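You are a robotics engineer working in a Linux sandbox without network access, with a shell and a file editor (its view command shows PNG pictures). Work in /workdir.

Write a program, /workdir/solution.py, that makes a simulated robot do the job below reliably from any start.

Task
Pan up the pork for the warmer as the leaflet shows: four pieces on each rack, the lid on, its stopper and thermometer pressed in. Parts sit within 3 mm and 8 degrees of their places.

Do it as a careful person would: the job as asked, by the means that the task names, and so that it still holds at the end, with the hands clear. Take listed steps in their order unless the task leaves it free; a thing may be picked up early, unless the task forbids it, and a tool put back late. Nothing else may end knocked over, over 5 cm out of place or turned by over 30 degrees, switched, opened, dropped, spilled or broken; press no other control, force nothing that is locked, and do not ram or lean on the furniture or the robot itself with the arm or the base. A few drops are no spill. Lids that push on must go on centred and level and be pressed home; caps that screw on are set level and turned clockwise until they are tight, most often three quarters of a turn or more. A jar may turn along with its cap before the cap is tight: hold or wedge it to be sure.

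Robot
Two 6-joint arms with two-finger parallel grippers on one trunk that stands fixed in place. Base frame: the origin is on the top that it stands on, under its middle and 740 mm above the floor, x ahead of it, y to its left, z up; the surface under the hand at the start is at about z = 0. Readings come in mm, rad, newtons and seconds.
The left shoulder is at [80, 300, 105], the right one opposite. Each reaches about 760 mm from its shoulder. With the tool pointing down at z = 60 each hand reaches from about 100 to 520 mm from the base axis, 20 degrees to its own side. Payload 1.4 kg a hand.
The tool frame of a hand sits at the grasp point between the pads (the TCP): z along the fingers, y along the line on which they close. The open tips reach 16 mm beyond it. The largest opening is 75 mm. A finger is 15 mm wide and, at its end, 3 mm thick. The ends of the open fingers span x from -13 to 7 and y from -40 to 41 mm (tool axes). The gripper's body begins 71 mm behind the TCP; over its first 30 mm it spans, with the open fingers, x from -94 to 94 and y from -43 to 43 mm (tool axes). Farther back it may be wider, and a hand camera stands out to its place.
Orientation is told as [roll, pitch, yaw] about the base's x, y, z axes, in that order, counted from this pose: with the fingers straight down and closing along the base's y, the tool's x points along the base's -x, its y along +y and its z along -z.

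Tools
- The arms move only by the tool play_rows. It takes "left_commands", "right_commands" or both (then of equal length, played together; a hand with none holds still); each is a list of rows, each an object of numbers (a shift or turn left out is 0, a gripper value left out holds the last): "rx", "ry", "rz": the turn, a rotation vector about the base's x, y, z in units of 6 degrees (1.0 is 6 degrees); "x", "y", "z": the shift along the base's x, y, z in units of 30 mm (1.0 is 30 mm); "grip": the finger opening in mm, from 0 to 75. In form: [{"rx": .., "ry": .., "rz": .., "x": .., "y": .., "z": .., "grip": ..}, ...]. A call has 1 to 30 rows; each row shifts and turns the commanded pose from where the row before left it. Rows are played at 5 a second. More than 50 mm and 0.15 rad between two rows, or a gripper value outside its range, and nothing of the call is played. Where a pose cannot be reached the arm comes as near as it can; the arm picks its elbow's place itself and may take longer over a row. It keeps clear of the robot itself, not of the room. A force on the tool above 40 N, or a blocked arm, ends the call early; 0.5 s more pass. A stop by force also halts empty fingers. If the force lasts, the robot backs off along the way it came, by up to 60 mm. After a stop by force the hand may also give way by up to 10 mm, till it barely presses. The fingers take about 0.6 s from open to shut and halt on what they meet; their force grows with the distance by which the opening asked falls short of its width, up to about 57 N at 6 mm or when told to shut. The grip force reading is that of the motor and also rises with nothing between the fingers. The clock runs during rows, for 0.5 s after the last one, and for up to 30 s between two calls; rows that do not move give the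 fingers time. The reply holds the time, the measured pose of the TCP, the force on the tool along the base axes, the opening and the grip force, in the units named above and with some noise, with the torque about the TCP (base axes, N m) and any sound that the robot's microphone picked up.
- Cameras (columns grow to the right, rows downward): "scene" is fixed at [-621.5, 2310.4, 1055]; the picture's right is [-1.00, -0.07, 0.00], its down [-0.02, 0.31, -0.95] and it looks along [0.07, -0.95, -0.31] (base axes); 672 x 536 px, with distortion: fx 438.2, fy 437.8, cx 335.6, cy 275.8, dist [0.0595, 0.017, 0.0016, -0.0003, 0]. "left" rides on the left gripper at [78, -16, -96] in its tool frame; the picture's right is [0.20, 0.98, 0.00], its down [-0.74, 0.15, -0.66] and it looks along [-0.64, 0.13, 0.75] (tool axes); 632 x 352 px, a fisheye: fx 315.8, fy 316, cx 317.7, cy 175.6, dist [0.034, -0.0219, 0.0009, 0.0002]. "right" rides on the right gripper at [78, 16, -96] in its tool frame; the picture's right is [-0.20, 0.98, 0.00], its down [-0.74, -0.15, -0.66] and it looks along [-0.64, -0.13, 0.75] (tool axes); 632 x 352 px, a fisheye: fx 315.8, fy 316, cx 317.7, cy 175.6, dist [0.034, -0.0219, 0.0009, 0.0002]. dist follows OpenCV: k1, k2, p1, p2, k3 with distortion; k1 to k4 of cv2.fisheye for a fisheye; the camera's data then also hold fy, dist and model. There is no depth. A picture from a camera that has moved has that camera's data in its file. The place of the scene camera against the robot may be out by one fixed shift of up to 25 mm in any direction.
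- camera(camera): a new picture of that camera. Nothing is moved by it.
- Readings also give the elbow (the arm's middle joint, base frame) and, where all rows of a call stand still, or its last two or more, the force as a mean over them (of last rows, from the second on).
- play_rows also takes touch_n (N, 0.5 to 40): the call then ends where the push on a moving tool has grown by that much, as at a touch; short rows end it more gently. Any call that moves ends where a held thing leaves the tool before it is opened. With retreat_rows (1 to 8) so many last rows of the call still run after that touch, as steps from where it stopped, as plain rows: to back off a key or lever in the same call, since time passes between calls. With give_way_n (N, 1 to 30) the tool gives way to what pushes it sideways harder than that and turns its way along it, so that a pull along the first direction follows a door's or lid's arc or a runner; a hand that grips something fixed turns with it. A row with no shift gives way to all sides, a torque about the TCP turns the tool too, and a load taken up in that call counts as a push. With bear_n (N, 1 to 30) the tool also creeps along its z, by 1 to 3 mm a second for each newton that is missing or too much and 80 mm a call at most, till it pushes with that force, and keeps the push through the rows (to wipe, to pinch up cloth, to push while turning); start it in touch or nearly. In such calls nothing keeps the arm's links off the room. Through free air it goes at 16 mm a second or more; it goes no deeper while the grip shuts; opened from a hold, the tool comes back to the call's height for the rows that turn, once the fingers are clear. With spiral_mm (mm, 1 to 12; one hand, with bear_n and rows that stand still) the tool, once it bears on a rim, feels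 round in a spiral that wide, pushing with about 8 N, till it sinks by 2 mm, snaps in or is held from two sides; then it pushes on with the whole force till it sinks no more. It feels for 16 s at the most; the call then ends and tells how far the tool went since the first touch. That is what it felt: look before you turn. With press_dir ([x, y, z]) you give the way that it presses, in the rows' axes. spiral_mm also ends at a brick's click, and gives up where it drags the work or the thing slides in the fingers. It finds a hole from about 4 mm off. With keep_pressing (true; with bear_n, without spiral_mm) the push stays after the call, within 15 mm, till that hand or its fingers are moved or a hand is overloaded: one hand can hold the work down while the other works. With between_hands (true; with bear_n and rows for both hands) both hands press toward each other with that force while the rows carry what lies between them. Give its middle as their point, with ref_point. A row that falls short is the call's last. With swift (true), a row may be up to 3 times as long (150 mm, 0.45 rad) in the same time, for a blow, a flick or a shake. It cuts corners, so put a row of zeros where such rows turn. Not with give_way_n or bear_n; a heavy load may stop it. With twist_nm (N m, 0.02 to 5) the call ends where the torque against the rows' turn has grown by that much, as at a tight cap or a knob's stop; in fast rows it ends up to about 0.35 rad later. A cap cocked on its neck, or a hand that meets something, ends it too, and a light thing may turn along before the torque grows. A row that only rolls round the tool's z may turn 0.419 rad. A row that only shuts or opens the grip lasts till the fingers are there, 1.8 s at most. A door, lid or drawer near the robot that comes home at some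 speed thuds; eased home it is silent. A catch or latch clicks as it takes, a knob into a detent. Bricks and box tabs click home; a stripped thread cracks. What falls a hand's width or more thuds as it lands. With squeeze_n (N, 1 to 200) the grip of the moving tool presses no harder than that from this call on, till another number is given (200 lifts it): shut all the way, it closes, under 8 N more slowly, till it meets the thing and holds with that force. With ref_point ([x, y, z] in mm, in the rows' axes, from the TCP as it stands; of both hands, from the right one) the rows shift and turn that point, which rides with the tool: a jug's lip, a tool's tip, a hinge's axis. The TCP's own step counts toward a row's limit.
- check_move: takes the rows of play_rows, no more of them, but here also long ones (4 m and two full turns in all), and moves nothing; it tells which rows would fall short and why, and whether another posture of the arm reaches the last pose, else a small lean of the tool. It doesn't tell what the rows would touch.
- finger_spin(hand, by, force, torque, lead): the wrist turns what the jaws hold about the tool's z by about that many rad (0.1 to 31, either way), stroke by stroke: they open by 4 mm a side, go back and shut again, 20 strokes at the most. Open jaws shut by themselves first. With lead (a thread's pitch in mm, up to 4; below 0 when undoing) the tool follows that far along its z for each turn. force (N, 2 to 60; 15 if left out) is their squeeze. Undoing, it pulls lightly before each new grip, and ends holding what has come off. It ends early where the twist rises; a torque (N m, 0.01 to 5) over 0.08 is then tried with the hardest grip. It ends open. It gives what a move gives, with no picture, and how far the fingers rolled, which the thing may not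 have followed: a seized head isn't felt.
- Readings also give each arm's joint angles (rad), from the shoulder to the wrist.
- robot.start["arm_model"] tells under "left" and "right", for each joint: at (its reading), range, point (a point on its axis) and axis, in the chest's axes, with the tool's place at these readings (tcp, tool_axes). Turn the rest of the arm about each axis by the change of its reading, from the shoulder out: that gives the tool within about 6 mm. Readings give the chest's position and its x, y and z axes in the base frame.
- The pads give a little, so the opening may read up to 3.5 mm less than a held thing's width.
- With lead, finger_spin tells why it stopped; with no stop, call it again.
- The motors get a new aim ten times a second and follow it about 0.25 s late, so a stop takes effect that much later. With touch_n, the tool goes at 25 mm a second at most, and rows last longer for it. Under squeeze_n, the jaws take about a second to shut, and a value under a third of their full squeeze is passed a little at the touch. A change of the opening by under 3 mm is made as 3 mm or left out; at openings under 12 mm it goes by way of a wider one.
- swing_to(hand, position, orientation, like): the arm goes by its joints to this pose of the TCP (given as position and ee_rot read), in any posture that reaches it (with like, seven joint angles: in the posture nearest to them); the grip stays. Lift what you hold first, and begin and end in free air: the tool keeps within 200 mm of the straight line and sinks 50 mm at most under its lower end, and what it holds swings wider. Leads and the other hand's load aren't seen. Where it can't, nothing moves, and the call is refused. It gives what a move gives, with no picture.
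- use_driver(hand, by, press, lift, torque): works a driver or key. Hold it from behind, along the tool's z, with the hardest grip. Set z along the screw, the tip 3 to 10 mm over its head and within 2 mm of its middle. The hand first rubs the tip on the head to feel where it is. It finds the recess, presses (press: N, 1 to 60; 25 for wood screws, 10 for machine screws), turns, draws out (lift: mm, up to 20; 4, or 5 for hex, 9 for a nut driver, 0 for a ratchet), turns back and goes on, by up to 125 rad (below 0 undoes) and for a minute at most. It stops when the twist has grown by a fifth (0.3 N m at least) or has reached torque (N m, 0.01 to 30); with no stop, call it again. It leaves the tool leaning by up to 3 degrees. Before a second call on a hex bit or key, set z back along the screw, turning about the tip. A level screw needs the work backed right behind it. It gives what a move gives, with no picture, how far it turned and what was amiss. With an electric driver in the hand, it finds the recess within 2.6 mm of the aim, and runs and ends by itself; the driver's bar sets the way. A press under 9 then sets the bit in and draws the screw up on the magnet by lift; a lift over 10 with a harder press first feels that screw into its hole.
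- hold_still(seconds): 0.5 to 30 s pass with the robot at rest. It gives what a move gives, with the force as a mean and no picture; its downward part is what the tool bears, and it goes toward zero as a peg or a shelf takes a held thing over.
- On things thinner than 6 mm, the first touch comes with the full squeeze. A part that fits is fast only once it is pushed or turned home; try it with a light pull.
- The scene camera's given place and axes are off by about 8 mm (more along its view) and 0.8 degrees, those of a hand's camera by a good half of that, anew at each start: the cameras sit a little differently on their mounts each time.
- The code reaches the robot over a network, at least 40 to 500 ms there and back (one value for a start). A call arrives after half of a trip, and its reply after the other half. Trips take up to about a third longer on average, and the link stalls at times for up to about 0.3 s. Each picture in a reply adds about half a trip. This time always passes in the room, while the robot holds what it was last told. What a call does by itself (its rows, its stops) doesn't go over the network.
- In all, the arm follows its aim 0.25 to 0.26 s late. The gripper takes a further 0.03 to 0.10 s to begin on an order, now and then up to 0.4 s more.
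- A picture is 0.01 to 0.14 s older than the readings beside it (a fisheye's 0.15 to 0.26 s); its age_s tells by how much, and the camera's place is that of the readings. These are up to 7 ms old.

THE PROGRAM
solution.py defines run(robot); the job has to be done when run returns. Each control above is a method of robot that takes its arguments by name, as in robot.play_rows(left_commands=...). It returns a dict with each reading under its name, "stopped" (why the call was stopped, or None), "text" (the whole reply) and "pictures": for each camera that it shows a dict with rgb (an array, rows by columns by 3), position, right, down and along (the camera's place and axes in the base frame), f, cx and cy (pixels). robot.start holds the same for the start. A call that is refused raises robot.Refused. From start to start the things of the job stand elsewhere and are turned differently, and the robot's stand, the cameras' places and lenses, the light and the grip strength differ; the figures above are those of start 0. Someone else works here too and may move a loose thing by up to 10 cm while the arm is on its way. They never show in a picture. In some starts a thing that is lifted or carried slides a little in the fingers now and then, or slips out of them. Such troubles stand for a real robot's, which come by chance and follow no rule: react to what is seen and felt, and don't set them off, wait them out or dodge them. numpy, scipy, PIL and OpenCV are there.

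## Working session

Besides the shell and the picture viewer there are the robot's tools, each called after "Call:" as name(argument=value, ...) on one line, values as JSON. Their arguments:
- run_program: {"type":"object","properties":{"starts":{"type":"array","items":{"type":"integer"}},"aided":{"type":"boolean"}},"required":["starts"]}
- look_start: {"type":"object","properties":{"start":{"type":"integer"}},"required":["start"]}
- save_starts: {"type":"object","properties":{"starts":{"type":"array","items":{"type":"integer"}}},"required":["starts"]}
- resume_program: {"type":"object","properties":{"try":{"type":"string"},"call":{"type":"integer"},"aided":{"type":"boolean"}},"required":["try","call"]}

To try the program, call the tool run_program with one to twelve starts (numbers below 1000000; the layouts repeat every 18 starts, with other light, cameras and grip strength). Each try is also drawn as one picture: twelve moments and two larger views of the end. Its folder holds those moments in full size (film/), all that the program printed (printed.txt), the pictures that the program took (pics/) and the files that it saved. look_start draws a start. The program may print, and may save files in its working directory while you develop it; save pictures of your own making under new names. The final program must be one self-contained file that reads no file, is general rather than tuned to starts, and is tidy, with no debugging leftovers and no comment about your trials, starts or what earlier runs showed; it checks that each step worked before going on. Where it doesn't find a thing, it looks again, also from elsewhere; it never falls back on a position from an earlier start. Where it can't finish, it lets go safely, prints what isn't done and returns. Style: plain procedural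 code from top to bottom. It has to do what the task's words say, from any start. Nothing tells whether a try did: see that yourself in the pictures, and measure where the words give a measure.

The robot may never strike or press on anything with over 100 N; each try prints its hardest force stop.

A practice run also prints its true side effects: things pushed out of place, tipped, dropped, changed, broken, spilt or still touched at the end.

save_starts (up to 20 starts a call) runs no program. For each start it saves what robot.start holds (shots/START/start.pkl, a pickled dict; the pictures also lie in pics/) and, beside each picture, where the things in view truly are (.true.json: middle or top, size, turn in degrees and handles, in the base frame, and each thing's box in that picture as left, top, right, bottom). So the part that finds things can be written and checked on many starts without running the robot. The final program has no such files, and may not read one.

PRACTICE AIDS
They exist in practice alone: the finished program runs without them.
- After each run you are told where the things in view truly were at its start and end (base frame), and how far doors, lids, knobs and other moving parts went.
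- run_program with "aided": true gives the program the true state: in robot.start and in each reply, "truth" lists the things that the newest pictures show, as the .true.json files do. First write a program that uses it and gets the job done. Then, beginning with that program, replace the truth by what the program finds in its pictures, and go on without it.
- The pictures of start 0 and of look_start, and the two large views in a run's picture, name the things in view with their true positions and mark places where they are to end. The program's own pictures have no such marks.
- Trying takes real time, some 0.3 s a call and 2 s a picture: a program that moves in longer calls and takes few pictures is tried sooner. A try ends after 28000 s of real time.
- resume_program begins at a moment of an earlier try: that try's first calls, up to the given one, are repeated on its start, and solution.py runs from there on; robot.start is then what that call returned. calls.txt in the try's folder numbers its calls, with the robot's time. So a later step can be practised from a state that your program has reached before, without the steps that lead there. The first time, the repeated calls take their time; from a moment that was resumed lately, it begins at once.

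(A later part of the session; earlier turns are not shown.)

```bash
cd /workdir; cat src/j_plan.py src/k_handle.py src/l_job.py; cat dev/shim.py dev/mk.sh
```

```text
# ------------------------------------------------------------------ grasps and plans

BACKED_OFF = shift(15, 0, -65)
FIRST_LIFT = 45.0


def grasp_family(points, tip_depth, opening, pitches, tilts=(0, 1, 1), yaw=0.0):
    """Grasps round each (x, z, cost) point of a thing, which the finger tips pass by tip_depth.

    The hand pitches about the line on which it closes and tilts across it; both are given in
    degrees as the largest angle, the step, and the angle that counts as one unit of cost.
    """
    poses, costs = [], []
    for (x, z, cost), pitch, tilt in product(points, *(np.arange(-most, most + 1, step) for most, step, _ in (pitches, tilts))):
        beyond = np.clip((tip_depth - 6 * abs(np.sin(pitch * DEG))) / np.cos(pitch * DEG), 3.5, 14)
        poses.append(shift(x, 0, z) @ turn(2, yaw) @ turn(0, tilt * DEG) @ turn(1, pitch * DEG) @ FINGERS_DOWN @ shift(z=beyond - 16))
        costs.append(cost + (pitch / pitches[2]) ** 2 + abs(tilt) / tilts[2])
    return Record(poses=np.array(poses), costs=np.array(costs), opening=opening)


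def set_handling(kind, *families, width, squeeze=200, sway=12 * DEG, engages=8, press=0):
    """How a kind is held, the usual grasps first; sway is the tilt that it bears on the way."""
    vars(kind).update(families=families, width=width, squeeze=squeeze, sway=sway, engages=engages, press=press)


set_handling(PORK, grasp_family([(0, 20, 0)], 10.5, 56, (50, 10, 40), (10, 10, 8)),
             grasp_family([(0, 20, 4), (0, 26, 4.5), (0, 30, 6), (-15, 26, 6), (15, 26, 6)], 10.5, 50, (45, 15, 40), (30, 10, 12)),
             width=42, squeeze=60, sway=np.pi)
set_handling(LOW_RACK, grasp_family([(0, LOW_DECK + 22, 0)], 12, 36, (48, 8, 40), yaw=np.pi / 2), width=4)
set_handling(TALL_RACK, grasp_family([(0, TALL_DECK + 22, 0)], 12, 36, (48, 8, 40), yaw=np.pi / 2), width=4)
set_handling(LID, grasp_family([(0, HANDLE_Z, 0)], 14, 44, (49, 7, 50), (49, 7, 60)), width=12, engages=14)
set_handling(STOPPER, grasp_family([(0, 21, 0)], 7, 31, (56, 4, 30)), width=16, sway=np.pi, engages=12, press=25)
set_handling(THERMOMETER, grasp_family([(0, 32, 0)], 5, 58, (56, 4, 40)), width=42, sway=np.pi, engages=25, press=20)


def pose_of(place):
    return place.parent.pose @ place.offset if place.parent else place.offset


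def symmetries(kind):
    return turn(2, np.arange(0, 2 * np.pi, kind.period or np.pi / 18))


def stroke_costs(arm, tools, strokes, around, opening, wanted):
    """What tight joints and tight gaps make straight strokes of the tool cost; infinite where they can't be made."""
    costs = np.full(wanted.shape, np.inf)
    samples = np.repeat(tools[wanted][:, None], 4, axis=1)
    samples[..., :3, 3] += np.linspace(0, 1, 4)[:, None] * np.broadcast_to(strokes, wanted.shape + (3,))[wanted][:, None]
    joints = joints_for(arm, samples)
    room, gap = joint_room(joints).min(1), np.zeros(len(joints))
    gap[room > 0.05] = clearance(arm, joints[room > 0.05].reshape(-1, 6), around, opening).reshape(-1, 4).min(1)
    costs[wanted] = np.where(gap > 0.5, 4 * np.maximum(0.25 - room, 0) + 0.15 * np.maximum(7 - gap, 0), np.inf)
    return costs


def access(world, arm, thing, pose, family, rise=None):
    """Per grasp, the best way to have a hand at a thing with this pose and to get both away from there.

    With a rise the thing must go straight up by so much; without, it may also come toward the arm.
    """
    kind, around = thing.kind, obstacles(world, thing)
    turns, grasps = symmetries(kind), family.poses
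    tools = pose @ turns[:, None] @ grasps
    balls = hand_balls(arm, family.opening)
    fits = (distance_to([(shift(), kind.slabs)], carry(grasps, balls[:, 1:4]), 20) > balls[:, 4]).all(1)
    costs = stroke_costs(arm, tools, tools[..., :3, :3] @ BACKED_OFF[:3, 3], around, family.opening, np.tile(fits, (len(turns), 1)))
    costs += 2 * like_failures(arm, tools)
    lifts, lift_costs = np.zeros(costs.shape + (3,)), np.full(costs.shape, np.inf)
    inward, points = unit((mount(arm.hand) - pose)[:3, 3] * [1, 1, 0]), carry(pose, hull(kind))
    for slant in (0,) if rise else (0, 0.4, 0.9):
        lift = (rise or FIRST_LIFT) * (UP + slant * inward)
        if slant == 0 or distance_to(around, points + np.linspace(0.3, 1, 4)[:, None, None] * lift, 4).min() > 3:
            wanted = np.isfinite(costs) & np.isinf(lift_costs)
            lifts[wanted] = lift
            lift_costs[wanted] = stroke_costs(arm, tools, lift, around, kind.width, wanted)[wanted] + slant
    best = (costs + lift_costs).argmin(0), np.arange(len(grasps))
    return Record(family=family, costs=(costs + lift_costs)[best], turns=turns[best[0]], lifts=lifts[best],
                  joints=np.nan_to_num(solve_joints(arm.hand, tools[best])))


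def transfer(arm, thing, place, taking, giving):
    family = taking.family
    costs = family.costs + taking.costs + giving.costs + np.sum((giving.joints - taking.joints)[:, 3:] ** 2, 1) / 12
    best = costs.argmin()
    return Record(arm=arm, thing=thing, place=place, cost=costs[best], lift=taking.lifts[best], opening=family.opening,
                  grasp=taking.turns[best] @ family.poses[best])


def cheapest(plans):
    return min(plans, key=lambda plan: plan.cost)


def free_spots(world, thing):
    """Places on the grate or the table where a thing would lie free, those between the arms first."""
    grate = next(other for other in world.things if other.kind is GRATE)
    around, points = obstacles(world, thing), hull(thing.kind)
    draws = world.random.uniform((90, -300, 0), (560, 620, np.pi), (3000, 3))
    for x, y, yaw in draws[np.argsort(np.hypot(draws[:, 0] - 280, draws[:, 1]) * world.random.uniform(1, 3, len(draws)))]:
        pose = shift(x, y) @ turn(2, yaw)
        footprint = carry(pose, points)
        on_grate = thing.kind is PORK and np.all(np.abs(carry(inverse(grate.pose), footprint)[:, :2]) < (146, 128))
        on_table = np.all((footprint[:, :2] > world.table[0]) & (footprint[:, :2] < world.table[1]))
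        others = [solid for solid in around if not (on_grate and solid[1] is GRATE.slabs)]
        pose[2, 3] = GRATE_TOP if on_grate else 0
        if on_table and distance_to(others, carry(pose, points), 16).min() > 15:
            yield Record(kind=thing.kind, parent=None, offset=pose, rise=None)


def relays(world, thing, places, family):
    """Plans that bring a thing to a free spot from which an arm can take it on to one of the places."""
    arms, usual, plans = list(world.arms.values()), thing.kind.families[0], []
    taking = {arm: access(world, arm, thing, thing.pose, family) for arm in arms}
    takers = [arm for arm in arms if np.isfinite(taking[arm].costs).any()]
    giving = {(arm, place): access(world, arm, thing, pose_of(place), usual, place.rise) for arm in arms for place in places}
    for spot in islice(free_spots(world, thing), 100 if takers else 0):
        there = {arm: access(world, arm, thing, spot.offset, usual) for arm in arms}
        onward = cheapest(transfer(arm, thing, place, there[arm], giving[arm, place]) for arm in arms for place in places)
        if np.isfinite(onward.cost):
            plan = cheapest(transfer(arm, thing, spot, taking[arm], there[arm] if family is usual
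                                     else access(world, arm, thing, spot.offset, family)) for arm in takers)
            plan.cost = 2.5 + plan.cost / 3 + onward.cost + (0.5 if spot.offset[2, 3] == 0 else 0)
            plans += [plan] * int(np.isfinite(plan.cost))
        if len(plans) == 10:
            break
    return plans


def choose_transfer(world, things, places):
    """The best way to get one of these things to one of these places, or to a spot on the way there."""
    kind, arms = things[0].kind, list(world.arms.values())
    for family in kind.families:
        taking = {(arm, thing): access(world, arm, thing, thing.pose, family) for arm in arms for thing in things}
        giving = {(arm, place): access(world, arm, things[0], pose_of(place), family, place.rise) for arm in arms for place in places}
        best = cheapest(transfer(arm, thing, place, taking[arm, thing], giving[arm, place])
                        for arm in arms for thing in things for place in places)
        if best.cost > 3.5:
            easiest = min(things, key=lambda thing: min((family.costs + taking[arm, thing].costs).min() for arm in arms))
            best = cheapest([best] + relays(world, easiest, places, family))
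        if np.isfinite(best.cost):
            return best
    raise Setback(f"no arm can bring the {kind.name} to its place")


# ------------------------------------------------------------------ taking and setting down

SET_DOWN = np.array([2.5, 2.5, 2.0, 1.5 * DEG, 1.5 * DEG, 3 * DEG])


def goal_of(thing, place):
    """Of the poses that are right at a place, the one that heads most nearly as the thing does."""
    goals = pose_of(place) @ symmetries(thing.kind)
    return goals[np.argmax(goals[:, :3, 0] @ thing.pose[:3, 0])]


def misfit(thing):
    """How far a thing is from its place: sideways, in height and in angle."""
    step = difference(thing.pose, goal_of(thing, thing.place))
    return np.array([length(step[:2]), abs(step[2]), length(step[3:5] if thing.kind.period == 0 else step[3:])])


def grasp(world, plan):
    """Close the fingers on a thing; false if it was not where the plan had it."""
    arm, thing, planned = plan.arm, plan.thing, plan.thing.pose
    make_room(world, arm)
    travel(world, arm, joints_for(arm, planned @ plan.grasp @ BACKED_OFF), plan.opening)
    loosen(world, thing, WANDER * 2)
    look(world, arm, thing)
    if not thing.seen:
        raise Setback(f"the {thing.kind.name} is not seen before the hand")
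    change = difference(thing.pose @ plan.grasp, planned @ plan.grasp)
    if length(change[:3]) > 9 or length(change[3:]) > 10 * DEG:
        return False
    planned = thing.pose
    slide(world, arm, planned @ plan.grasp @ shift(0, 0, -30))
    slide(world, arm, planned @ plan.grasp, 8, touch_n=20)
    look(world, arm, thing)
    if not thing.seen or length(thing.pose[:3, 3] - planned[:3, 3]) > 6:
        raise Setback(f"the {thing.kind.name} is not seen between the fingers")
    settle(world, arm, thing.pose @ plan.grasp, 1.0)
    grip(world, arm, 0, thing.kind.squeeze)
    if not -5 < arm.opening - thing.kind.width < 6:
        raise Setback(f"the fingers closed to {arm.opening:.0f} mm on the {thing.kind.name}")
    miss = difference(inverse(tool_pose(arm)) @ thing.pose @ plan.grasp, np.eye(4))
    thing.grip = thing.first_grip = nudge(np.eye(4), miss * [1, 0, 1, 0, 1, 0]) @ inverse(plan.grasp)
    arm.held, thing.place = thing, None
    return True


def bring(world, arm, place, opening):
    """Carry the held thing to above a place, and on if the place is seen to have moved."""
    thing = arm.held
    for _ in range(3):
        expected = pose_of(place)
        way = access(world, arm, thing, expected, Record(poses=inverse(thing.grip)[None], opening=opening), place.rise)
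        if np.isinf(way.costs[0]):
            raise Setback(f"the {thing.kind.name} can't be set down as it is held")
        travel(world, arm, joints_for(arm, shift(*way.lifts[0]) @ expected @ way.turns[0] @ inverse(thing.grip)))
        look(world, arm, place.parent)
        if length(pose_of(place)[:3, 3] - expected[:3, 3]) < 10:
            return settle(world, arm, shift(*way.lifts[0]) @ goal_of(thing, place) @ inverse(thing.grip), 2.5)
    raise Setback(f"the place of the {thing.kind.name} keeps moving")


def lower(world, arm, place):
    """Lower the held thing onto a place, or press it in."""
    thing, kind = arm.held, arm.held.kind

    def tool_at(height):
        return shift(z=height) @ goal_of(thing, place) @ inverse(thing.grip)

    slide(world, arm, tool_at(kind.engages), 10, touch_n=20)
    look(world, arm)
    settle(world, arm, tool_at(kind.engages))
    if kind.press and place.parent:
        if not (press(world, arm, kind.press) or press(world, arm, 30, spiral_mm=3) or press(world, arm, 30)):
            raise Setback(f"the {kind.name} did not snap in")
    else:
        slide(world, arm, tool_at(1), 5)
        settle(world, arm, tool_at(1))


def release(world, arm, place, opening):
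    """Let go of the held thing at a place, draw back and look at it."""
    thing, arm.held = arm.held, None
    forget(world, thing, shift(*thing.pose[:2, 3], pose_of(place)[2, 3]) @ turn(2, heading(thing.pose)), SET_DOWN)
    thing.place = place if place.parent else None
    grip(world, arm, opening)
    tool = tool_pose(arm)
    slide(world, arm, tool @ shift(0, 0, -25), 10)
    slide(world, arm, tool @ BACKED_OFF)
    look(world, arm, thing)


def still_holds(world, arm):
    note(world, world.robot.hold_still(seconds=0.5))
    return arm.held and -5 < arm.opening - arm.held.kind.width < 6


def set_down(world, plan, close_by):
    """Put the held thing at its place or, if that fails, at some free spot."""
    arm, thing = plan.arm, plan.thing
    for place in chain([plan.place] * 3, islice(free_spots(world, thing), 30)):
        before = tool_pose(arm)
        try:
            if not close_by:
                bring(world, arm, place, plan.opening)
            lower(world, arm, place)
        except Setback as setback:
            print("setback:", setback)
            close_by = False
            if not still_holds(world, arm):
                raise
            if length((tool_pose(arm) - before)[:3, 3]) > 3:
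                arm.failures.append(tool_pose(arm))
                slide(world, arm, shift(z=30) @ tool_pose(arm))
        else:
            return release(world, arm, place, plan.opening)
    raise Setback(f"no spot for the {thing.kind.name}")


def carry_out(world, plan):
    """Take a thing to a place; one that is nearly there is only lifted a little."""
    arm, thing = plan.arm, plan.thing
    close_by = thing.place is plan.place and np.all(misfit(thing) < (10, 8, 12 * DEG))
    if grasp(world, plan):
        thing.corrections += close_by
        if not close_by:
            slide(world, arm, shift(*plan.lift) @ tool_pose(arm), 12)
        set_down(world, plan, close_by)
        if not thing.seen:
            inspect(world, thing)


def recover(world, plan):
    """Let go after a setback, draw the hand back and find the thing again."""
    arm, thing = plan.arm, plan.thing
    arm.failures.append(tool_pose(arm))
    if arm.held:
        if still_holds(world, arm):
            with suppress(Setback):
                slide(world, arm, shift(z=-thing.pose[2, 3]) @ tool_pose(arm), 5, touch_n=6)
        arm.held = None
        forget(world, thing, shift(*thing.pose[:2, 3]) @ turn(2, heading(thing.pose)), NEAR)
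    if thing.pose is not None:
        with suppress(Setback):
            grip(world, arm, plan.opening)
        if distance_to(obstacles(world), tool_pose(arm)[None, :3, 3], 30)[0] < 30:
            with suppress(Setback):
                slide(world, arm, tool_pose(arm) @ shift(0, 0, -45), 10)
        loosen(world, thing, SET_DOWN)
        inspect(world, thing)


# ------------------------------------------------------------------ the job

LID_SEAT = 55.0
SLOTS = (-104.7, -40.0, 40.0, 104.7)
GOOD_ENOUGH = np.array([2.0, 3.0, 5 * DEG])


def steps_of_the_leaflet(world):
    """The places to fill, step by step."""
    pan, low_rack, tall_rack, lid = (next(thing for thing in world.things if thing.kind is kind)
                                     for kind in (PAN, LOW_RACK, TALL_RACK, LID))

    def place(kind, parent, offset, rise):
        return Record(kind=kind, parent=parent, offset=offset, rise=rise)

    def slots(rack, deck, rise):
        return [place(PORK, rack, shift(x, 0, deck + 1.2) @ turn(2, np.pi / 2), rise) for x in SLOTS]

    return [[place(LOW_RACK, pan, shift(z=PAN_FLOOR), 78)], slots(low_rack, LOW_DECK, 65),
            [place(TALL_RACK, pan, shift(z=PAN_FLOOR), 78)], slots(tall_rack, TALL_DECK, 52),
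            [place(LID, pan, shift(z=LID_SEAT), 50)],
            [place(STOPPER, lid, shift(-GROMMET_X, 0, GROMMET_Z - 7.9), 30)],
            [place(THERMOMETER, lid, shift(GROMMET_X, 0, GROMMET_Z - 21.5), 40)]]


def is_off(thing):
    """Whether a placed thing should be moved again; what has snapped in is not pulled out."""
    limits = GOOD_ENOUGH * (3 if thing.kind.press or thing.corrections > 2 else 1)
    return thing.checked and np.any(misfit(thing) > limits)


def fill(world, places):
    """Put a thing at each place, inspect them all and correct those that are off."""
    kind, parent = places[0].kind, places[0].parent
    for _ in range(12 + 8 * len(places)):
        placed = [thing for thing in world.things if thing.place in places]
        loose = [thing for thing in world.things if thing.kind is kind and not thing.place and thing.pose is not None]
        empty = [place for place in places if place not in [thing.place for thing in placed]]
        off, unchecked = [thing for thing in placed if is_off(thing)], [thing for thing in placed if not thing.checked]
        plan = None
        try:
            if parent.pose is None or (empty and not loose):
                find_missing(world, tour(world, 0.1))
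            elif off or empty:
                things, targets = (off[:1], [off[0].place]) if off else (loose, empty)
                plan = choose_transfer(world, [thing for thing in things if thing.checked] or things, targets)
                if plan.thing.checked:
                    carry_out(world, plan)
                else:
                    inspect(world, plan.thing)
            elif unchecked:
                inspect(world, unchecked[0])
            else:
                return True
        except Setback as setback:
            print("setback:", setback)
            if plan:
                with suppress(Setback):
                    recover(world, plan)
    return False


def assemble(world):
    """Follow the leaflet; gives the steps that are not done."""
    steps = steps_of_the_leaflet(world)
    for number, places in enumerate(steps):
        if not fill(world, places):
            return steps[number:]
        if places[0].kind in (TALL_RACK, LID):
            for thing in world.things:
                thing.covered = thing.place is not None and thing.place not in places
    lid_place = steps[-1][0].parent.place
    steps[-1][0].parent.checked = False
    return [] if fill(world, [lid_place]) else [[lid_place]]


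def run(robot):
    world = new_world(robot)
    survey(world)
    for places in assemble(world):
        print(f"not done: {places[0].kind.name} on the {places[0].parent.kind.name}")
    for arm in world.arms.values():
        with suppress(Setback):
            make_room(world, arm)


# ---- development shim
import pickle as _pk, time as _tm, io as _io, os as _os, traceback as _tb
_RESUME = None
_MODE = None
_KINDS = {k.name: k for k in WANTED}
_NAME = {'pan': 'small roaster pan', 'low rack': 'low pan rack', 'tall rack': 'tall pan rack', 'lid': 'domed pan lid', 'grate': 'cooling grate', 'pork': 'pork piece', 'stopper': 'vent stopper', 'thermometer': 'pan thermometer', 'leaflet': 'leaflet'}
class _P(_pk.Pickler):
    def persistent_id(s, o):
        if o is Record: return 'Record'
        if isinstance(o, _Proxy): return 'robot'
        if isinstance(o, Record) and hasattr(o, 'slabs'): return o.name
def _dumps(w):
    b = _io.BytesIO(); _P(b).dump(w); return b.getvalue()
def _loads(b, robot=None):
    u = _pk.Unpickler(_io.BytesIO(b)); u.persistent_load = lambda k: Record if k == 'Record' else robot if k == 'robot' else _KINDS[k]; return u.load()
_D = Record(world=None, robot=None, out=None, clock=0)
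def _say(*a):
    if _D.out: print(f'[{_D.robot.n} {_D.clock:.0f}s]', *a, file=_D.out, flush=True)
class _Proxy:
    def __init__(s, robot):
        s._r = robot; s.start = robot.start; s.Refused = robot.Refused; s.n = 0; s.truth = []; s.all = []
        s.f = open('log.pkl', 'wb'); s._put('start', {}, robot.start)
    def _put(s, name, args, r):
        d = {k: v for k, v in r.items() if k != 'pictures'}
        d['pictures'] = {h: {k: v for k, v in p.items() if k != 'rgb'} for h, p in r.get('pictures', {}).items()}
        if name == 'camera' and _D.world is not None and hasattr(_D.world, 'table'): d['world'] = _dumps(_D.world)
        if name == 'camera': s.truth = r.get('truth', []); s.all = s.truth + s.all
        _D.clock = r.get('clock', _D.clock); s.last = d
        _pk.dump((s.n, name, args, d), s.f); s.f.flush()
    def __getattr__(s, name):
        def call(**k):
            s.n += 1
            try: r = getattr(s._r, name)(**k)
            except s.Refused as e:
                _say('REFUSED', name, e); raise
            s._put(name, k, r)
            if r.get('stopped') or 'out of reach' in r.get('text', '') or 'bear_n' in k or 'heard' in r.get('text', ''): _say('  TEXT', r.get('stopped'), '|', [l for l in r['text'].split('\n') if not l.startswith(('left_', 'right_', 'chest', 'clock', 'left joints', 'right joints', 'stopped'))], [r[h + '_wrist_force'] for h in SIDE if h + '_commands' in k])
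            return r
        return call
def _true(w, t, pool=None):
    c = middle(t.kind, w.gauge @ t.pose)
    us = [u for u in (pool or _D.robot.truth) if u['name'] == _NAME.get(t.kind.name)]
    return min(us, key=lambda u: length(c - u['centre'])) if us else None
def _err(w, t, pool=None):
    u = _true(w, t, pool)
    if u is None: return 'no truth'
    p = w.gauge @ t.pose; e = middle(t.kind, p) - u['centre']; dy = ((heading(p) / DEG - u['yaw'] + 90) % 180 - 90) * (t.kind.period > 0)
    return f"err {(turn(2, -heading(p))[:3, :3] @ e).round(1)} yaw {dy:.1f} tilt {np.arccos(min(p[2, 2], 1)) / DEG:.0f}/{u['tilt']}"
def _true_misfit(w, t):
    u, v = _true(w, t), _true(w, t.place.parent, _D.robot.all)
    if u is None or v is None: return ''
    y = heading(w.gauge @ t.place.parent.pose); y += ((v['yaw'] * DEG - y + np.pi / 2) % np.pi - np.pi / 2) * (abs((v['yaw'] * DEG - y + np.pi / 2) % np.pi - np.pi / 2) > .7 * DEG)
    rel = turn(2, -y)[:3, :3] @ (np.array(u['centre']) - v['centre'])
    return f"TRUE off {(rel[:2] - t.place.offset[:2, 3]).round(1)} z {u['foot_top_z']} yaw {(u['yaw'] - (y + heading(t.place.offset)) / DEG + 90) % 180 - 90:.0f} tilt {u['tilt']}"
def _wrap(name):
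    def deco(f):
        g = globals()[name]; globals()[name] = lambda *a, **k: f(g, *a, **k)
    return deco
@_wrap('new_world')
def _(g, robot):
    _D.world = g(robot); _D.world.gauge = np.eye(4)
    if _RESUME:
        f = open(_RESUME[0] + '/log.pkl', 'rb')
        while True:
            n, name, a, d = _pk.load(f)
            if n > _RESUME[1]: break
            if 'world' in d: b = d['world']
            if n == _RESUME[1]: break
        _D.world = _loads(b, robot)
        if 'left_position' in robot.start: note(_D.world, robot.start)
    return _D.world
@_wrap('steps_of_the_leaflet')
def _(g, w):
    new = g(w)
    if hasattr(w, 'steps'):
        for a, b in zip(sum(w.steps, []), sum(new, [])): vars(a).update(vars(b))
    else: w.steps = new
    return w.steps
@_wrap('survey')
def _(g, w):
    if _RESUME: return
    g(w); A, B = [], []
    for t in w.things:
        if t.pose is not None and t.kind in (PAN, GRATE, LOW_RACK, TALL_RACK, LID) and _true(w, t, _D.robot.all): A.append(t.pose[:2, 3]); B.append(_true(w, t, _D.robot.all)['centre'][:2])
    if len(A) > 2:
        A = np.array(A); B = np.array(B); a = A - A.mean(0); b = B - B.mean(0)
        w.gauge = shift(*B.mean(0)) @ turn(2, np.arctan2((a[:, 0] * b[:, 1] - a[:, 1] * b[:, 0]).sum(), (a * b).sum())) @ shift(*-A.mean(0))
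    _say('SURVEY cpu %.0f' % _tm.process_time(), [t.kind.name for t in missing(w)])
    for t in w.things:
        if t.pose is not None: _say('   ', t.kind.name, t.pose[:3, 3].round(), round(heading(t.pose) / DEG), _err(w, t, _D.robot.all))
@_wrap('choose_transfer')
def _(g, w, things, places):
    p = g(w, things, places); T = p.thing.pose @ p.grasp
    _say('PLAN', p.arm.hand, p.thing.kind.name, w.things.index(p.thing), p.thing.pose[:3, 3].round(), '->', pose_of(p.place)[:3, 3].round(), '' if p.place.parent else 'RELAY', 'cost %.1f lean %.0f tilt %.0f' % (p.cost, np.arccos(-T[2, 2]) / DEG, np.arcsin(T[2, 1]) / DEG), 'cpu %.0f' % _tm.process_time())
    return p
_fits = []
@_wrap('examine')
def _(g, w, v, t, *a):
    f = g(w, v, t, *a); _fits.append((t, f)); return f
@_wrap('refit_grip')
def _(g, w, v, t):
    before = t.grip; r = g(w, v, t); d = difference(t.grip, before); _say('  held', r, d[:3].round(1), (d[3:] / DEG).round(1), _err(w, t)); return r
@_wrap('follow')
def _(g, w, v, t):
    b = t.pose; r = g(w, v, t); _say('  FOLLOW', t.kind.name, w.things.index(t), r, (t.pose - b)[:3, 3].round(1), _err(w, t)); return r
@_wrap('look')
def _(g, w, arm, wanted=None):
    _fits.clear(); v = g(w, arm, wanted)
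    _say('  look', ' '.join(f"{t.kind.name[:3]}{'' if f.good else '!'}:{f.share:.1f}/{f.score:.2f}/{f.surprise:.0f}" for t, f in _fits if f.share > .15), '|', wanted and f'{wanted.kind.name} {wanted.seen} {_err(w, wanted)}')
    return v
@_wrap('settle')
def _(g, w, arm, tool, *a):
    e0 = difference(tool_pose(arm), tool); n = _D.robot.n; g(w, arm, tool, *a); e = difference(tool_pose(arm), tool)
    _say('  settle', _D.robot.n - n, e0[:3].round(1), e[:3].round(1), '%.1f deg' % (length(e[3:]) / DEG), _D.robot.last.get(arm.hand + '_wrist_force'))
@_wrap('grip')
def _(g, w, arm, *a):
    g(w, arm, *a); _say('  grip', a, arm.opening, _D.robot.last[arm.hand + '_grip_force'])
@_wrap('release')
def _(g, w, arm, *a):
    t = arm.held; g(w, arm, *a)
    if t.place: _say('PLACED', t.kind.name, (misfit(t) / [1, 1, DEG]).round(1), _true_misfit(w, t))
@_wrap('inspect')
def _(g, w, t):
    b = _err(w, t, _D.robot.all[:0]); g(w, t)
    if t.pose is not None: _say('INSPECT', t.kind.name, w.things.index(t), b, '=>', _err(w, t), *(((misfit(t) / [1, 1, DEG]).round(1), _true_misfit(w, t)) if t.place else ()))
@_wrap('measure_pork')
def _(g, w, v, t):
    r = g(w, v, t); _say('  MEASURE', r, (inverse(t.pose) @ v.camera)[:3, 3].round()); return r
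@_wrap('assemble')
def _(g, w):
    if _MODE == 'lid':
        for places in steps_of_the_leaflet(w)[4:]:
            if not fill(w, places): break
        return []
    return g(w)
@_wrap('recover')
def _(g, *a):
    _say('RECOVER', _tb.format_exc().strip().split('\n')[-1]); return g(*a)
@_wrap('seek')
def _(g, w, t):
    _say('SEEK', t.kind.name, _err(w, t)); g(w, t)
@_wrap('best_twin')
def _(g, v, k, p, h):
    r = g(v, k, p, h)
    if _D.world and hasattr(_D.world, 'table') and not np.allclose(r[0], np.eye(4)): _say('  TWIN', k.name, r[0][:2, 3], round(r[1].score, 2))
    return r
_print = print
def print(*a, **k):
    if not k: _say('PRINT', *a)
    if k or not a[0].startswith('setback'): _print(*a, **k)
_run = run
def run(robot):
    np.set_printoptions(precision=2, suppress=True, linewidth=200)
    t = _tm.time(); _D.robot = _Proxy(robot); _D.out = open('dev.txt', 'w')
    try: _run(_D.robot)
    except SystemExit: pass
    except BaseException: _say(_tb.format_exc()); raise
    _say('END real %.0f s, cpu %.0f s' % (_tm.time() - t, _tm.process_time()))
#!/bin/bash
# [MODE=x] mk.sh [run call] : development build;  mk.sh final : clean build
cd /workdir
cat src/[a-y]_*.py > solution.py
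[ "$1" = final ] && exit
cat dev/shim.py >> solution.py
[ -n "$1" ] && sed -i "s|^_RESUME = None|_RESUME = ('/workdir/runs/$1', $2)|" solution.py
[ -n "$MODE" ] && sed -i "s|^_MODE = None|_MODE = '$MODE'|" solution.py
python3 -c "import solution"
```

```bash
cd /workdir; cat dev/layouts.py; cat dev/snap.py dev/v.py dev/r.py dev/k1.py dev/logs.py; ls runs | tail -30; ls shots | tr '\n' ' '
```

```text
import json,glob,numpy as np,cv2,pickle
ims=[]
for s in range(18):
    T={}
    th=json.load(open(f'shots/{s}/pics/000_scene.true.json'))['things']
    d=pickle.load(open(f'shots/{s}/start.pkl','rb'))
    im=np.full((420,700,3),255,np.uint8)
    def P(x,y): return (int(350-y*0.4),int(350-x*0.4))
    for t in th:
        c=t['centre'];a=np.radians(t['yaw']);u=np.array([np.cos(a),np.sin(a)]);v=np.array([-u[1],u[0]])
        pts=[np.array(c[:2])+i*u*t['size'][0]/2+j*v*t['size'][1]/2 for i,j in[(1,1),(1,-1),(-1,-1),(-1,1)]]
        col={'pork piece':(0,0,200),'small roaster pan':(0,0,0),'low pan rack':(0,160,0),'tall pan rack':(200,160,0),'domed pan lid':(200,0,200),'vent stopper':(0,0,255),'pan thermometer':(255,0,0),'cooling grate':(0,160,200),'leaflet':(128,128,128)}.get(t['name'],(0,255,255))
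        cv2.polylines(im,[np.array([P(*p) for p in pts])],True,col,2)
        cv2.line(im,P(*c[:2]),P(*(np.array(c[:2])+u*t['size'][0]/2)),col,1)
        if t['name']!='pork piece' or t['tilt']: print(s,t['name'],t['centre'],t['size'],t['yaw'],t['tilt'],t['foot_top_z'])
    for y in(300,-300): cv2.circle(im,P(60,y),20,(0,0,0),-1); cv2.circle(im,P(60,y),int(500*.4),(200,200,200),1)
    cv2.putText(im,str(s),(10,30),0,1,(0,0,0),2)
    print(s,d['left_position'],d['right_position'],d['pictures']['scene']['position'],d['pictures']['scene']['along'],d['chest position'])
    cv2.rectangle(im,(0,0),(699,419),(0,0,0),1)
    ims.append(im)
for k in range(2):
    cv2.imwrite(f'v/lay{k}.png',np.vstack([np.hstack(ims[9*k+3*r:9*k+3*r+3]) for r in range(3)]))
from lib import *
import io
_KINDS={k.name:k for k in WANTED}
NAME={'pan':'small roaster pan','low rack':'low pan rack','tall rack':'tall pan rack','lid':'domed pan lid','grate':'cooling grate','pork':'pork piece','stopper':'vent stopper','thermometer':'pan thermometer','leaflet':'leaflet'}
def loads(b,robot=None):
    u=pickle.Unpickler(io.BytesIO(b));u.persistent_load=lambda k:Record if k=='Record' else robot if k=='robot' else _KINDS[k];return u.load()
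_R={}
def snaps(run):
    if run not in _R:
        L=[e for e in entries('/workdir/runs/'+run) if e[1]=='camera' and e[2]['camera']!='scene'];files=pics('/workdir/runs/'+run)
        files=files[len(files)-len(L):]
        _R[run]={n:(a['camera'],d,f) for (n,_,a,d),f in zip(L,files) if 'world' in d}
    return _R[run]
def snap(run,n):
    """world as it was before the picture of call n, its arm, the picture and the truth"""
    h,d,f=snaps(run)[n];rgb=cv2.imread(f)[...,::-1].copy()
    w=loads(d['world'],Record(camera=lambda camera:{'pictures':{camera:{'rgb':rgb}}}));return w,w.arms[h],rgb,d.get('truth',[])
def one(w,kind): return [t for t in w.things if t.kind is kind][0]
def true_of(w,t,T):
    us=[u for u in T if u['name']==NAME.get(t.kind.name)];c=middle(t.kind,w.gauge@t.pose)
    return min(us,key=lambda u:length(c-u['centre'])) if us else None
def label(im,s): cv2.putText(im,str(s),(5,im.shape[0]-8),0,.7,(0,255,255),2);return im
if __name__=='__main__':
    import sys
    kinds=[_KINDS[k.replace('_',' ')] for k in sys.argv[1].split(',')];ims=[]
    for a in sys.argv[2:]:
        if 'start' in a: run=a;continue
        w,arm,rgb,T=snap(run,int(a));v=look(w,arm);aim(w,v);sets=[]
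        for t in w.things:
            if t.kind in kinds and t.pose is not None:
                f=fit(v,t.kind,t.pose,np.diag([.3,.3,.3,.002,.002,.002])**2,blinds(w,t))
                if hasattr(f,'edges'): sets.append((f.edges,f.found))
        ims.append(label(show(rgb,sets,v.camera,1.5),a))
    grid(ims,2)
import sys; sys.path.insert(0,'dev')
from snap import *
ims=[];sc=1
for a in sys.argv[1:]:
    if 'start' in a: run=a;continue
    if a[0]=='x': sc=float(a[1:]);continue
    im=cv2.imread(snaps(run)[int(a)][2]);im=cv2.resize((255*(im/255)**.65).astype(np.uint8),None,fx=sc,fy=sc,interpolation=cv2.INTER_CUBIC);ims.append(label(im,run[-2:]+':'+a))
grid(ims,int(1900//ims[0].shape[1]))
import sys; sys.path.insert(0,'dev')
from logs import *
L=entries('runs/'+sys.argv[1]); a,b=int(sys.argv[2]),int(sys.argv[3])
for n,name,args,d in L:
    if a<=n<=b:
        h='left' if 'left_commands' in args or args.get('camera')=='left' else 'right'
        rows=args.get(h+'_commands',[])
        tot=np.sum([[r.get(k,0) for k in 'xyz'] for r in rows],0)*30 if rows else ''
        print(n,name,h,len(rows),tot,{k:v for k,v in args.items() if 'commands' not in k},d.get(h+'_position',''),d.get(h+'_wrist_force',''),d.get(h+'_grip_width',''),d.get(h+'_grip_force',''), d.get(h+'_joint angles','') if len(sys.argv)>4 else '')
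        t=[l for l in d.get('text','').split('\n') if not l.startswith(('left_','right_','chest','clock','left joints','right joints')) and l.strip()]
        if t and name!='camera': print('    ',t)
# planning only, on true layouts
from t1 import *
import json,traceback
def layout(s):
    d=pickle.load(open(f'shots/{s}/start.pkl','rb'));w=new_world(Record(start=d));T=json.load(open(f'shots/{s}/pics/000_scene.true.json'))['things']
    if os.path.exists(f'runs/006_start{s}'):
        T2=truth(f'runs/006_start{s}')
        if len(T2)>=len(T): T=T2
    for k in WANTED:
        t=add_thing(w,k)
        if k is HOLDER:
            if os.path.exists(f'/tmp/holder{s}.npy'): t.pose=np.load(f'/tmp/holder{s}.npy')
            continue
        u=[u for u in T if u['name']==NAME[k.name]]
        if not u: print('no',k.name);continue
        u=u[0];T.remove(u);h=(k.slabs[:,2]+k.slabs[:,5]).max()/2
        t.pose=shift(*u['centre'][:2],u['centre'][2]-h if k.name in SMALL else 0)@turn(2,u['yaw']*DEG)
    for a in w.arms.values(): a.joints=PARKED.copy()
    note_table(w)
    return w
def lean(T): return round(np.arccos(-T[2,2])/DEG)
def go(w,a,q,op):
    p=route(w,a,q,op);a.joints=q;return len(p)-2
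def simulate(s):
    w=layout(s);t0=time.time();out=[]
    for places in steps_of_the_leaflet(w):
        k=places[0].kind
        for _ in range(14):
            todo=[p for p in places if not any(t.place is p for t in w.things)]
            if not todo: break
            things=[t for t in w.things if t.kind is k and t.place is None and t.pose is not None]
            if not things: break
            try:
                p=choose_transfer(w,things,todo);a=p.arm;t=p.thing;o=other_arm(w,a);go(w,o,PARKED,75);T=t.pose@p.grasp
                v1=go(w,a,joints_for(a,T@BACKED_OFF),p.opening);a.held=t;t.grip=inverse(p.grasp);a.joints=joints_for(a,shift(*p.lift)@T);a.opening=k.width
                g=access(w,a,t,pose_of(p.place),Record(poses=p.grasp[None],opening=p.opening),p.place.rise);P=pose_of(p.place)@g.turns[0];T2=P@p.grasp
                v2=go(w,a,joints_for(a,shift(*g.lifts[0])@T2),0);a.held=None;t.pose=P;a.joints=joints_for(a,T2@BACKED_OFF);a.opening=p.opening
                if p.place.parent: t.place=p.place
                out.append(f"{k.name[:2]}{'' if p.place.parent else '*'}{a.hand[0].upper()}{lean(T)}/{round(np.arcsin(p.grasp[2,1])/DEG)}({p.cost:.1f}){'v'*v1}{'w'*v2}")
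            except Setback as e:
                out.append(f'FAIL {k.name}: {e} {a.held is not None} {a.joints}')
                for a in w.arms.values(): a.held=None;a.joints=PARKED.copy()
                things[0].place=todo[0];things[0].pose=pose_of(todo[0])
    print(s,round(time.time()-t0),' '.join(out),flush=True)
if __name__=='__main__':
    for s in sys.argv[1:]: simulate(s)
import pickle,glob,numpy as np,cv2,os,json
np.set_printoptions(precision=2,suppress=True,linewidth=200)
def entries(run):
    f=open(run+'/log.pkl','rb');out=[]
    while True:
        try: out.append(pickle.load(f))
        except Exception: return out
def shots(run):
    """camera shots of a logged run: dicts with hand, joints, opening, rgb, truth"""
    out=[];L=entries(run);files=pics(run);k=0
    for n,name,args,d in L:
        if 'left_position' in d: prev=d
        if name=='camera':
            h=args['camera']
            if h=='scene': continue
            out.append(dict(hand=h,joints=np.delete(prev[h+'_joint angles'],2),opening=prev[h+'_grip_width'],rgb=cv2.imread(files[k])[...,::-1].copy(),truth=d.get('truth',[]),n=n,file=files[k],prev=prev));k+=1
    return out
def truth(run):
    """union of all true things seen early in the run"""
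    T=[]
    for n,name,args,d in entries(run):
        for t in d.get('truth',[]):
            if not any(t['name']==u['name'] and (t['name']!='pork piece' or np.hypot(*(np.array(t['centre'][:2])-u['centre'][:2]))<25) for u in T): T.append(t)
    return T
def grid(ims,cols,out='v/a.jpg',q=92):
    H=max(i.shape[0] for i in ims);W=max(i.shape[1] for i in ims)
    ims=[cv2.copyMakeBorder(i,0,H-i.shape[0],0,W-i.shape[1],0) for i in ims]
    while len(ims)%cols: ims.append(np.zeros_like(ims[0]))
    cv2.imwrite(out,np.vstack([np.hstack(ims[i:i+cols]) for i in range(0,len(ims),cols)]),[1,q])
def pics(run): return sorted((f for f in glob.glob(run+'/pics/*t.png') if '/000_' not in f),key=lambda f:int(os.path.basename(f).split('_')[0]))
006_start1
006_start12
006_start14
006_start16
006_start17
006_start2
006_start3
006_start5
006_start6
006_start7
006_start9
007_start15
007_start4
007_start9
008_start13
008_start2
008_start4
008_start9
009_start0
009_start1
009_start10
009_start11
009_start13
009_start14
009_start15
009_start2
009_start3
009_start4
009_start5
009_start8
0 1 10 11 12 13 14 15 16 17 2 3 4 5 6 7 8 9 
```

View /workdir/start0/pics/000_scene.png

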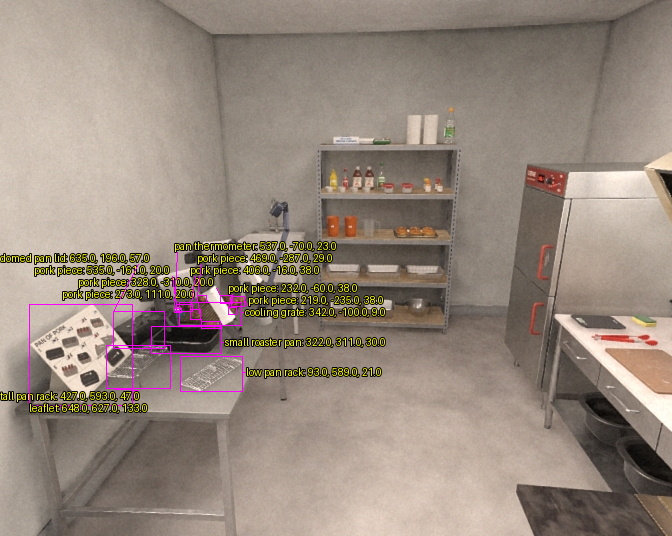

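```bash
cd /workdir; python3 dev/layouts.py | grep "pork piece" ; ls v | head -30
```

```text
0 pork piece [469.0, -287.0, 29.0] [101.0, 44.0, 40.0] -88.0 14 [-2.0, 61.0]
1 pork piece [231.0, -313.0, 22.0] [101.0, 44.0, 40.0] -23.0 124 [-8.0, 51.0]
5 pork piece [179.0, -59.0, 30.0] [101.0, 44.0, 40.0] 9.0 14 [-3.0, 62.0]
5 pork piece [185.0, -155.0, 29.0] [101.0, 44.0, 40.0] -132.0 18 [-6.0, 64.0]
6 pork piece [219.0, -304.0, 22.0] [101.0, 44.0, 40.0] -19.0 124 [-8.0, 51.0]
7 pork piece [525.0, 64.0, 22.0] [101.0, 44.0, 40.0] 1.0 88 [-1.0, 45.0]
9 pork piece [191.0, -505.0, 22.0] [101.0, 44.0, 40.0] 171.0 124 [-8.0, 51.0]
10 pork piece [164.0, -228.0, 24.0] [101.0, 44.0, 40.0] 56.0 24 [-4.0, 51.0]
11 pork piece [194.0, -258.0, 32.0] [101.0, 44.0, 40.0] 10.0 19 [-4.0, 69.0]
11 pork piece [456.0, -587.0, 29.0] [101.0, 44.0, 40.0] -89.0 14 [-2.0, 61.0]
12 pork piece [196.0, 32.0, 33.0] [101.0, 44.0, 40.0] 2.0 20 [-3.0, 70.0]
12 pork piece [176.0, -62.0, 27.0] [101.0, 44.0, 40.0] -56.0 16 [-5.0, 60.0]
12 pork piece [154.0, -178.0, 22.0] [101.0, 44.0, 40.0] -103.0 124 [-8.0, 51.0]
12 pork piece [521.0, -269.0, 22.0] [101.0, 44.0, 40.0] 66.0 124 [-8.0, 51.0]
14 pork piece [117.0, -33.0, 31.0] [101.0, 44.0, 40.0] 145.0 19 [-5.0, 67.0]
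14 pork piece [383.0, -303.0, 35.0] [101.0, 44.0, 40.0] -109.0 24 [-6.0, 76.0]
15 pork piece [229.0, -262.0, 32.0] [101.0, 44.0, 40.0] 76.0 19 [-4.0, 68.0]
15 pork piece [138.0, 39.0, 31.0] [101.0, 44.0, 40.0] -9.0 17 [-3.0, 65.0]
16 pork piece [260.0, -304.0, 22.0] [101.0, 44.0, 40.0] 14.0 88 [-1.0, 44.0]
17 pork piece [243.0, -475.0, 31.0] [101.0, 44.0, 40.0] 112.0 17 [-5.0, 67.0]
T.png
a.jpg
b.jpg
lay0.png
lay1.png
leaflet.jpg
leaflet2.jpg
left.jpg
mask.png
right.jpg
sc0.jpg
sc1.jpg
```

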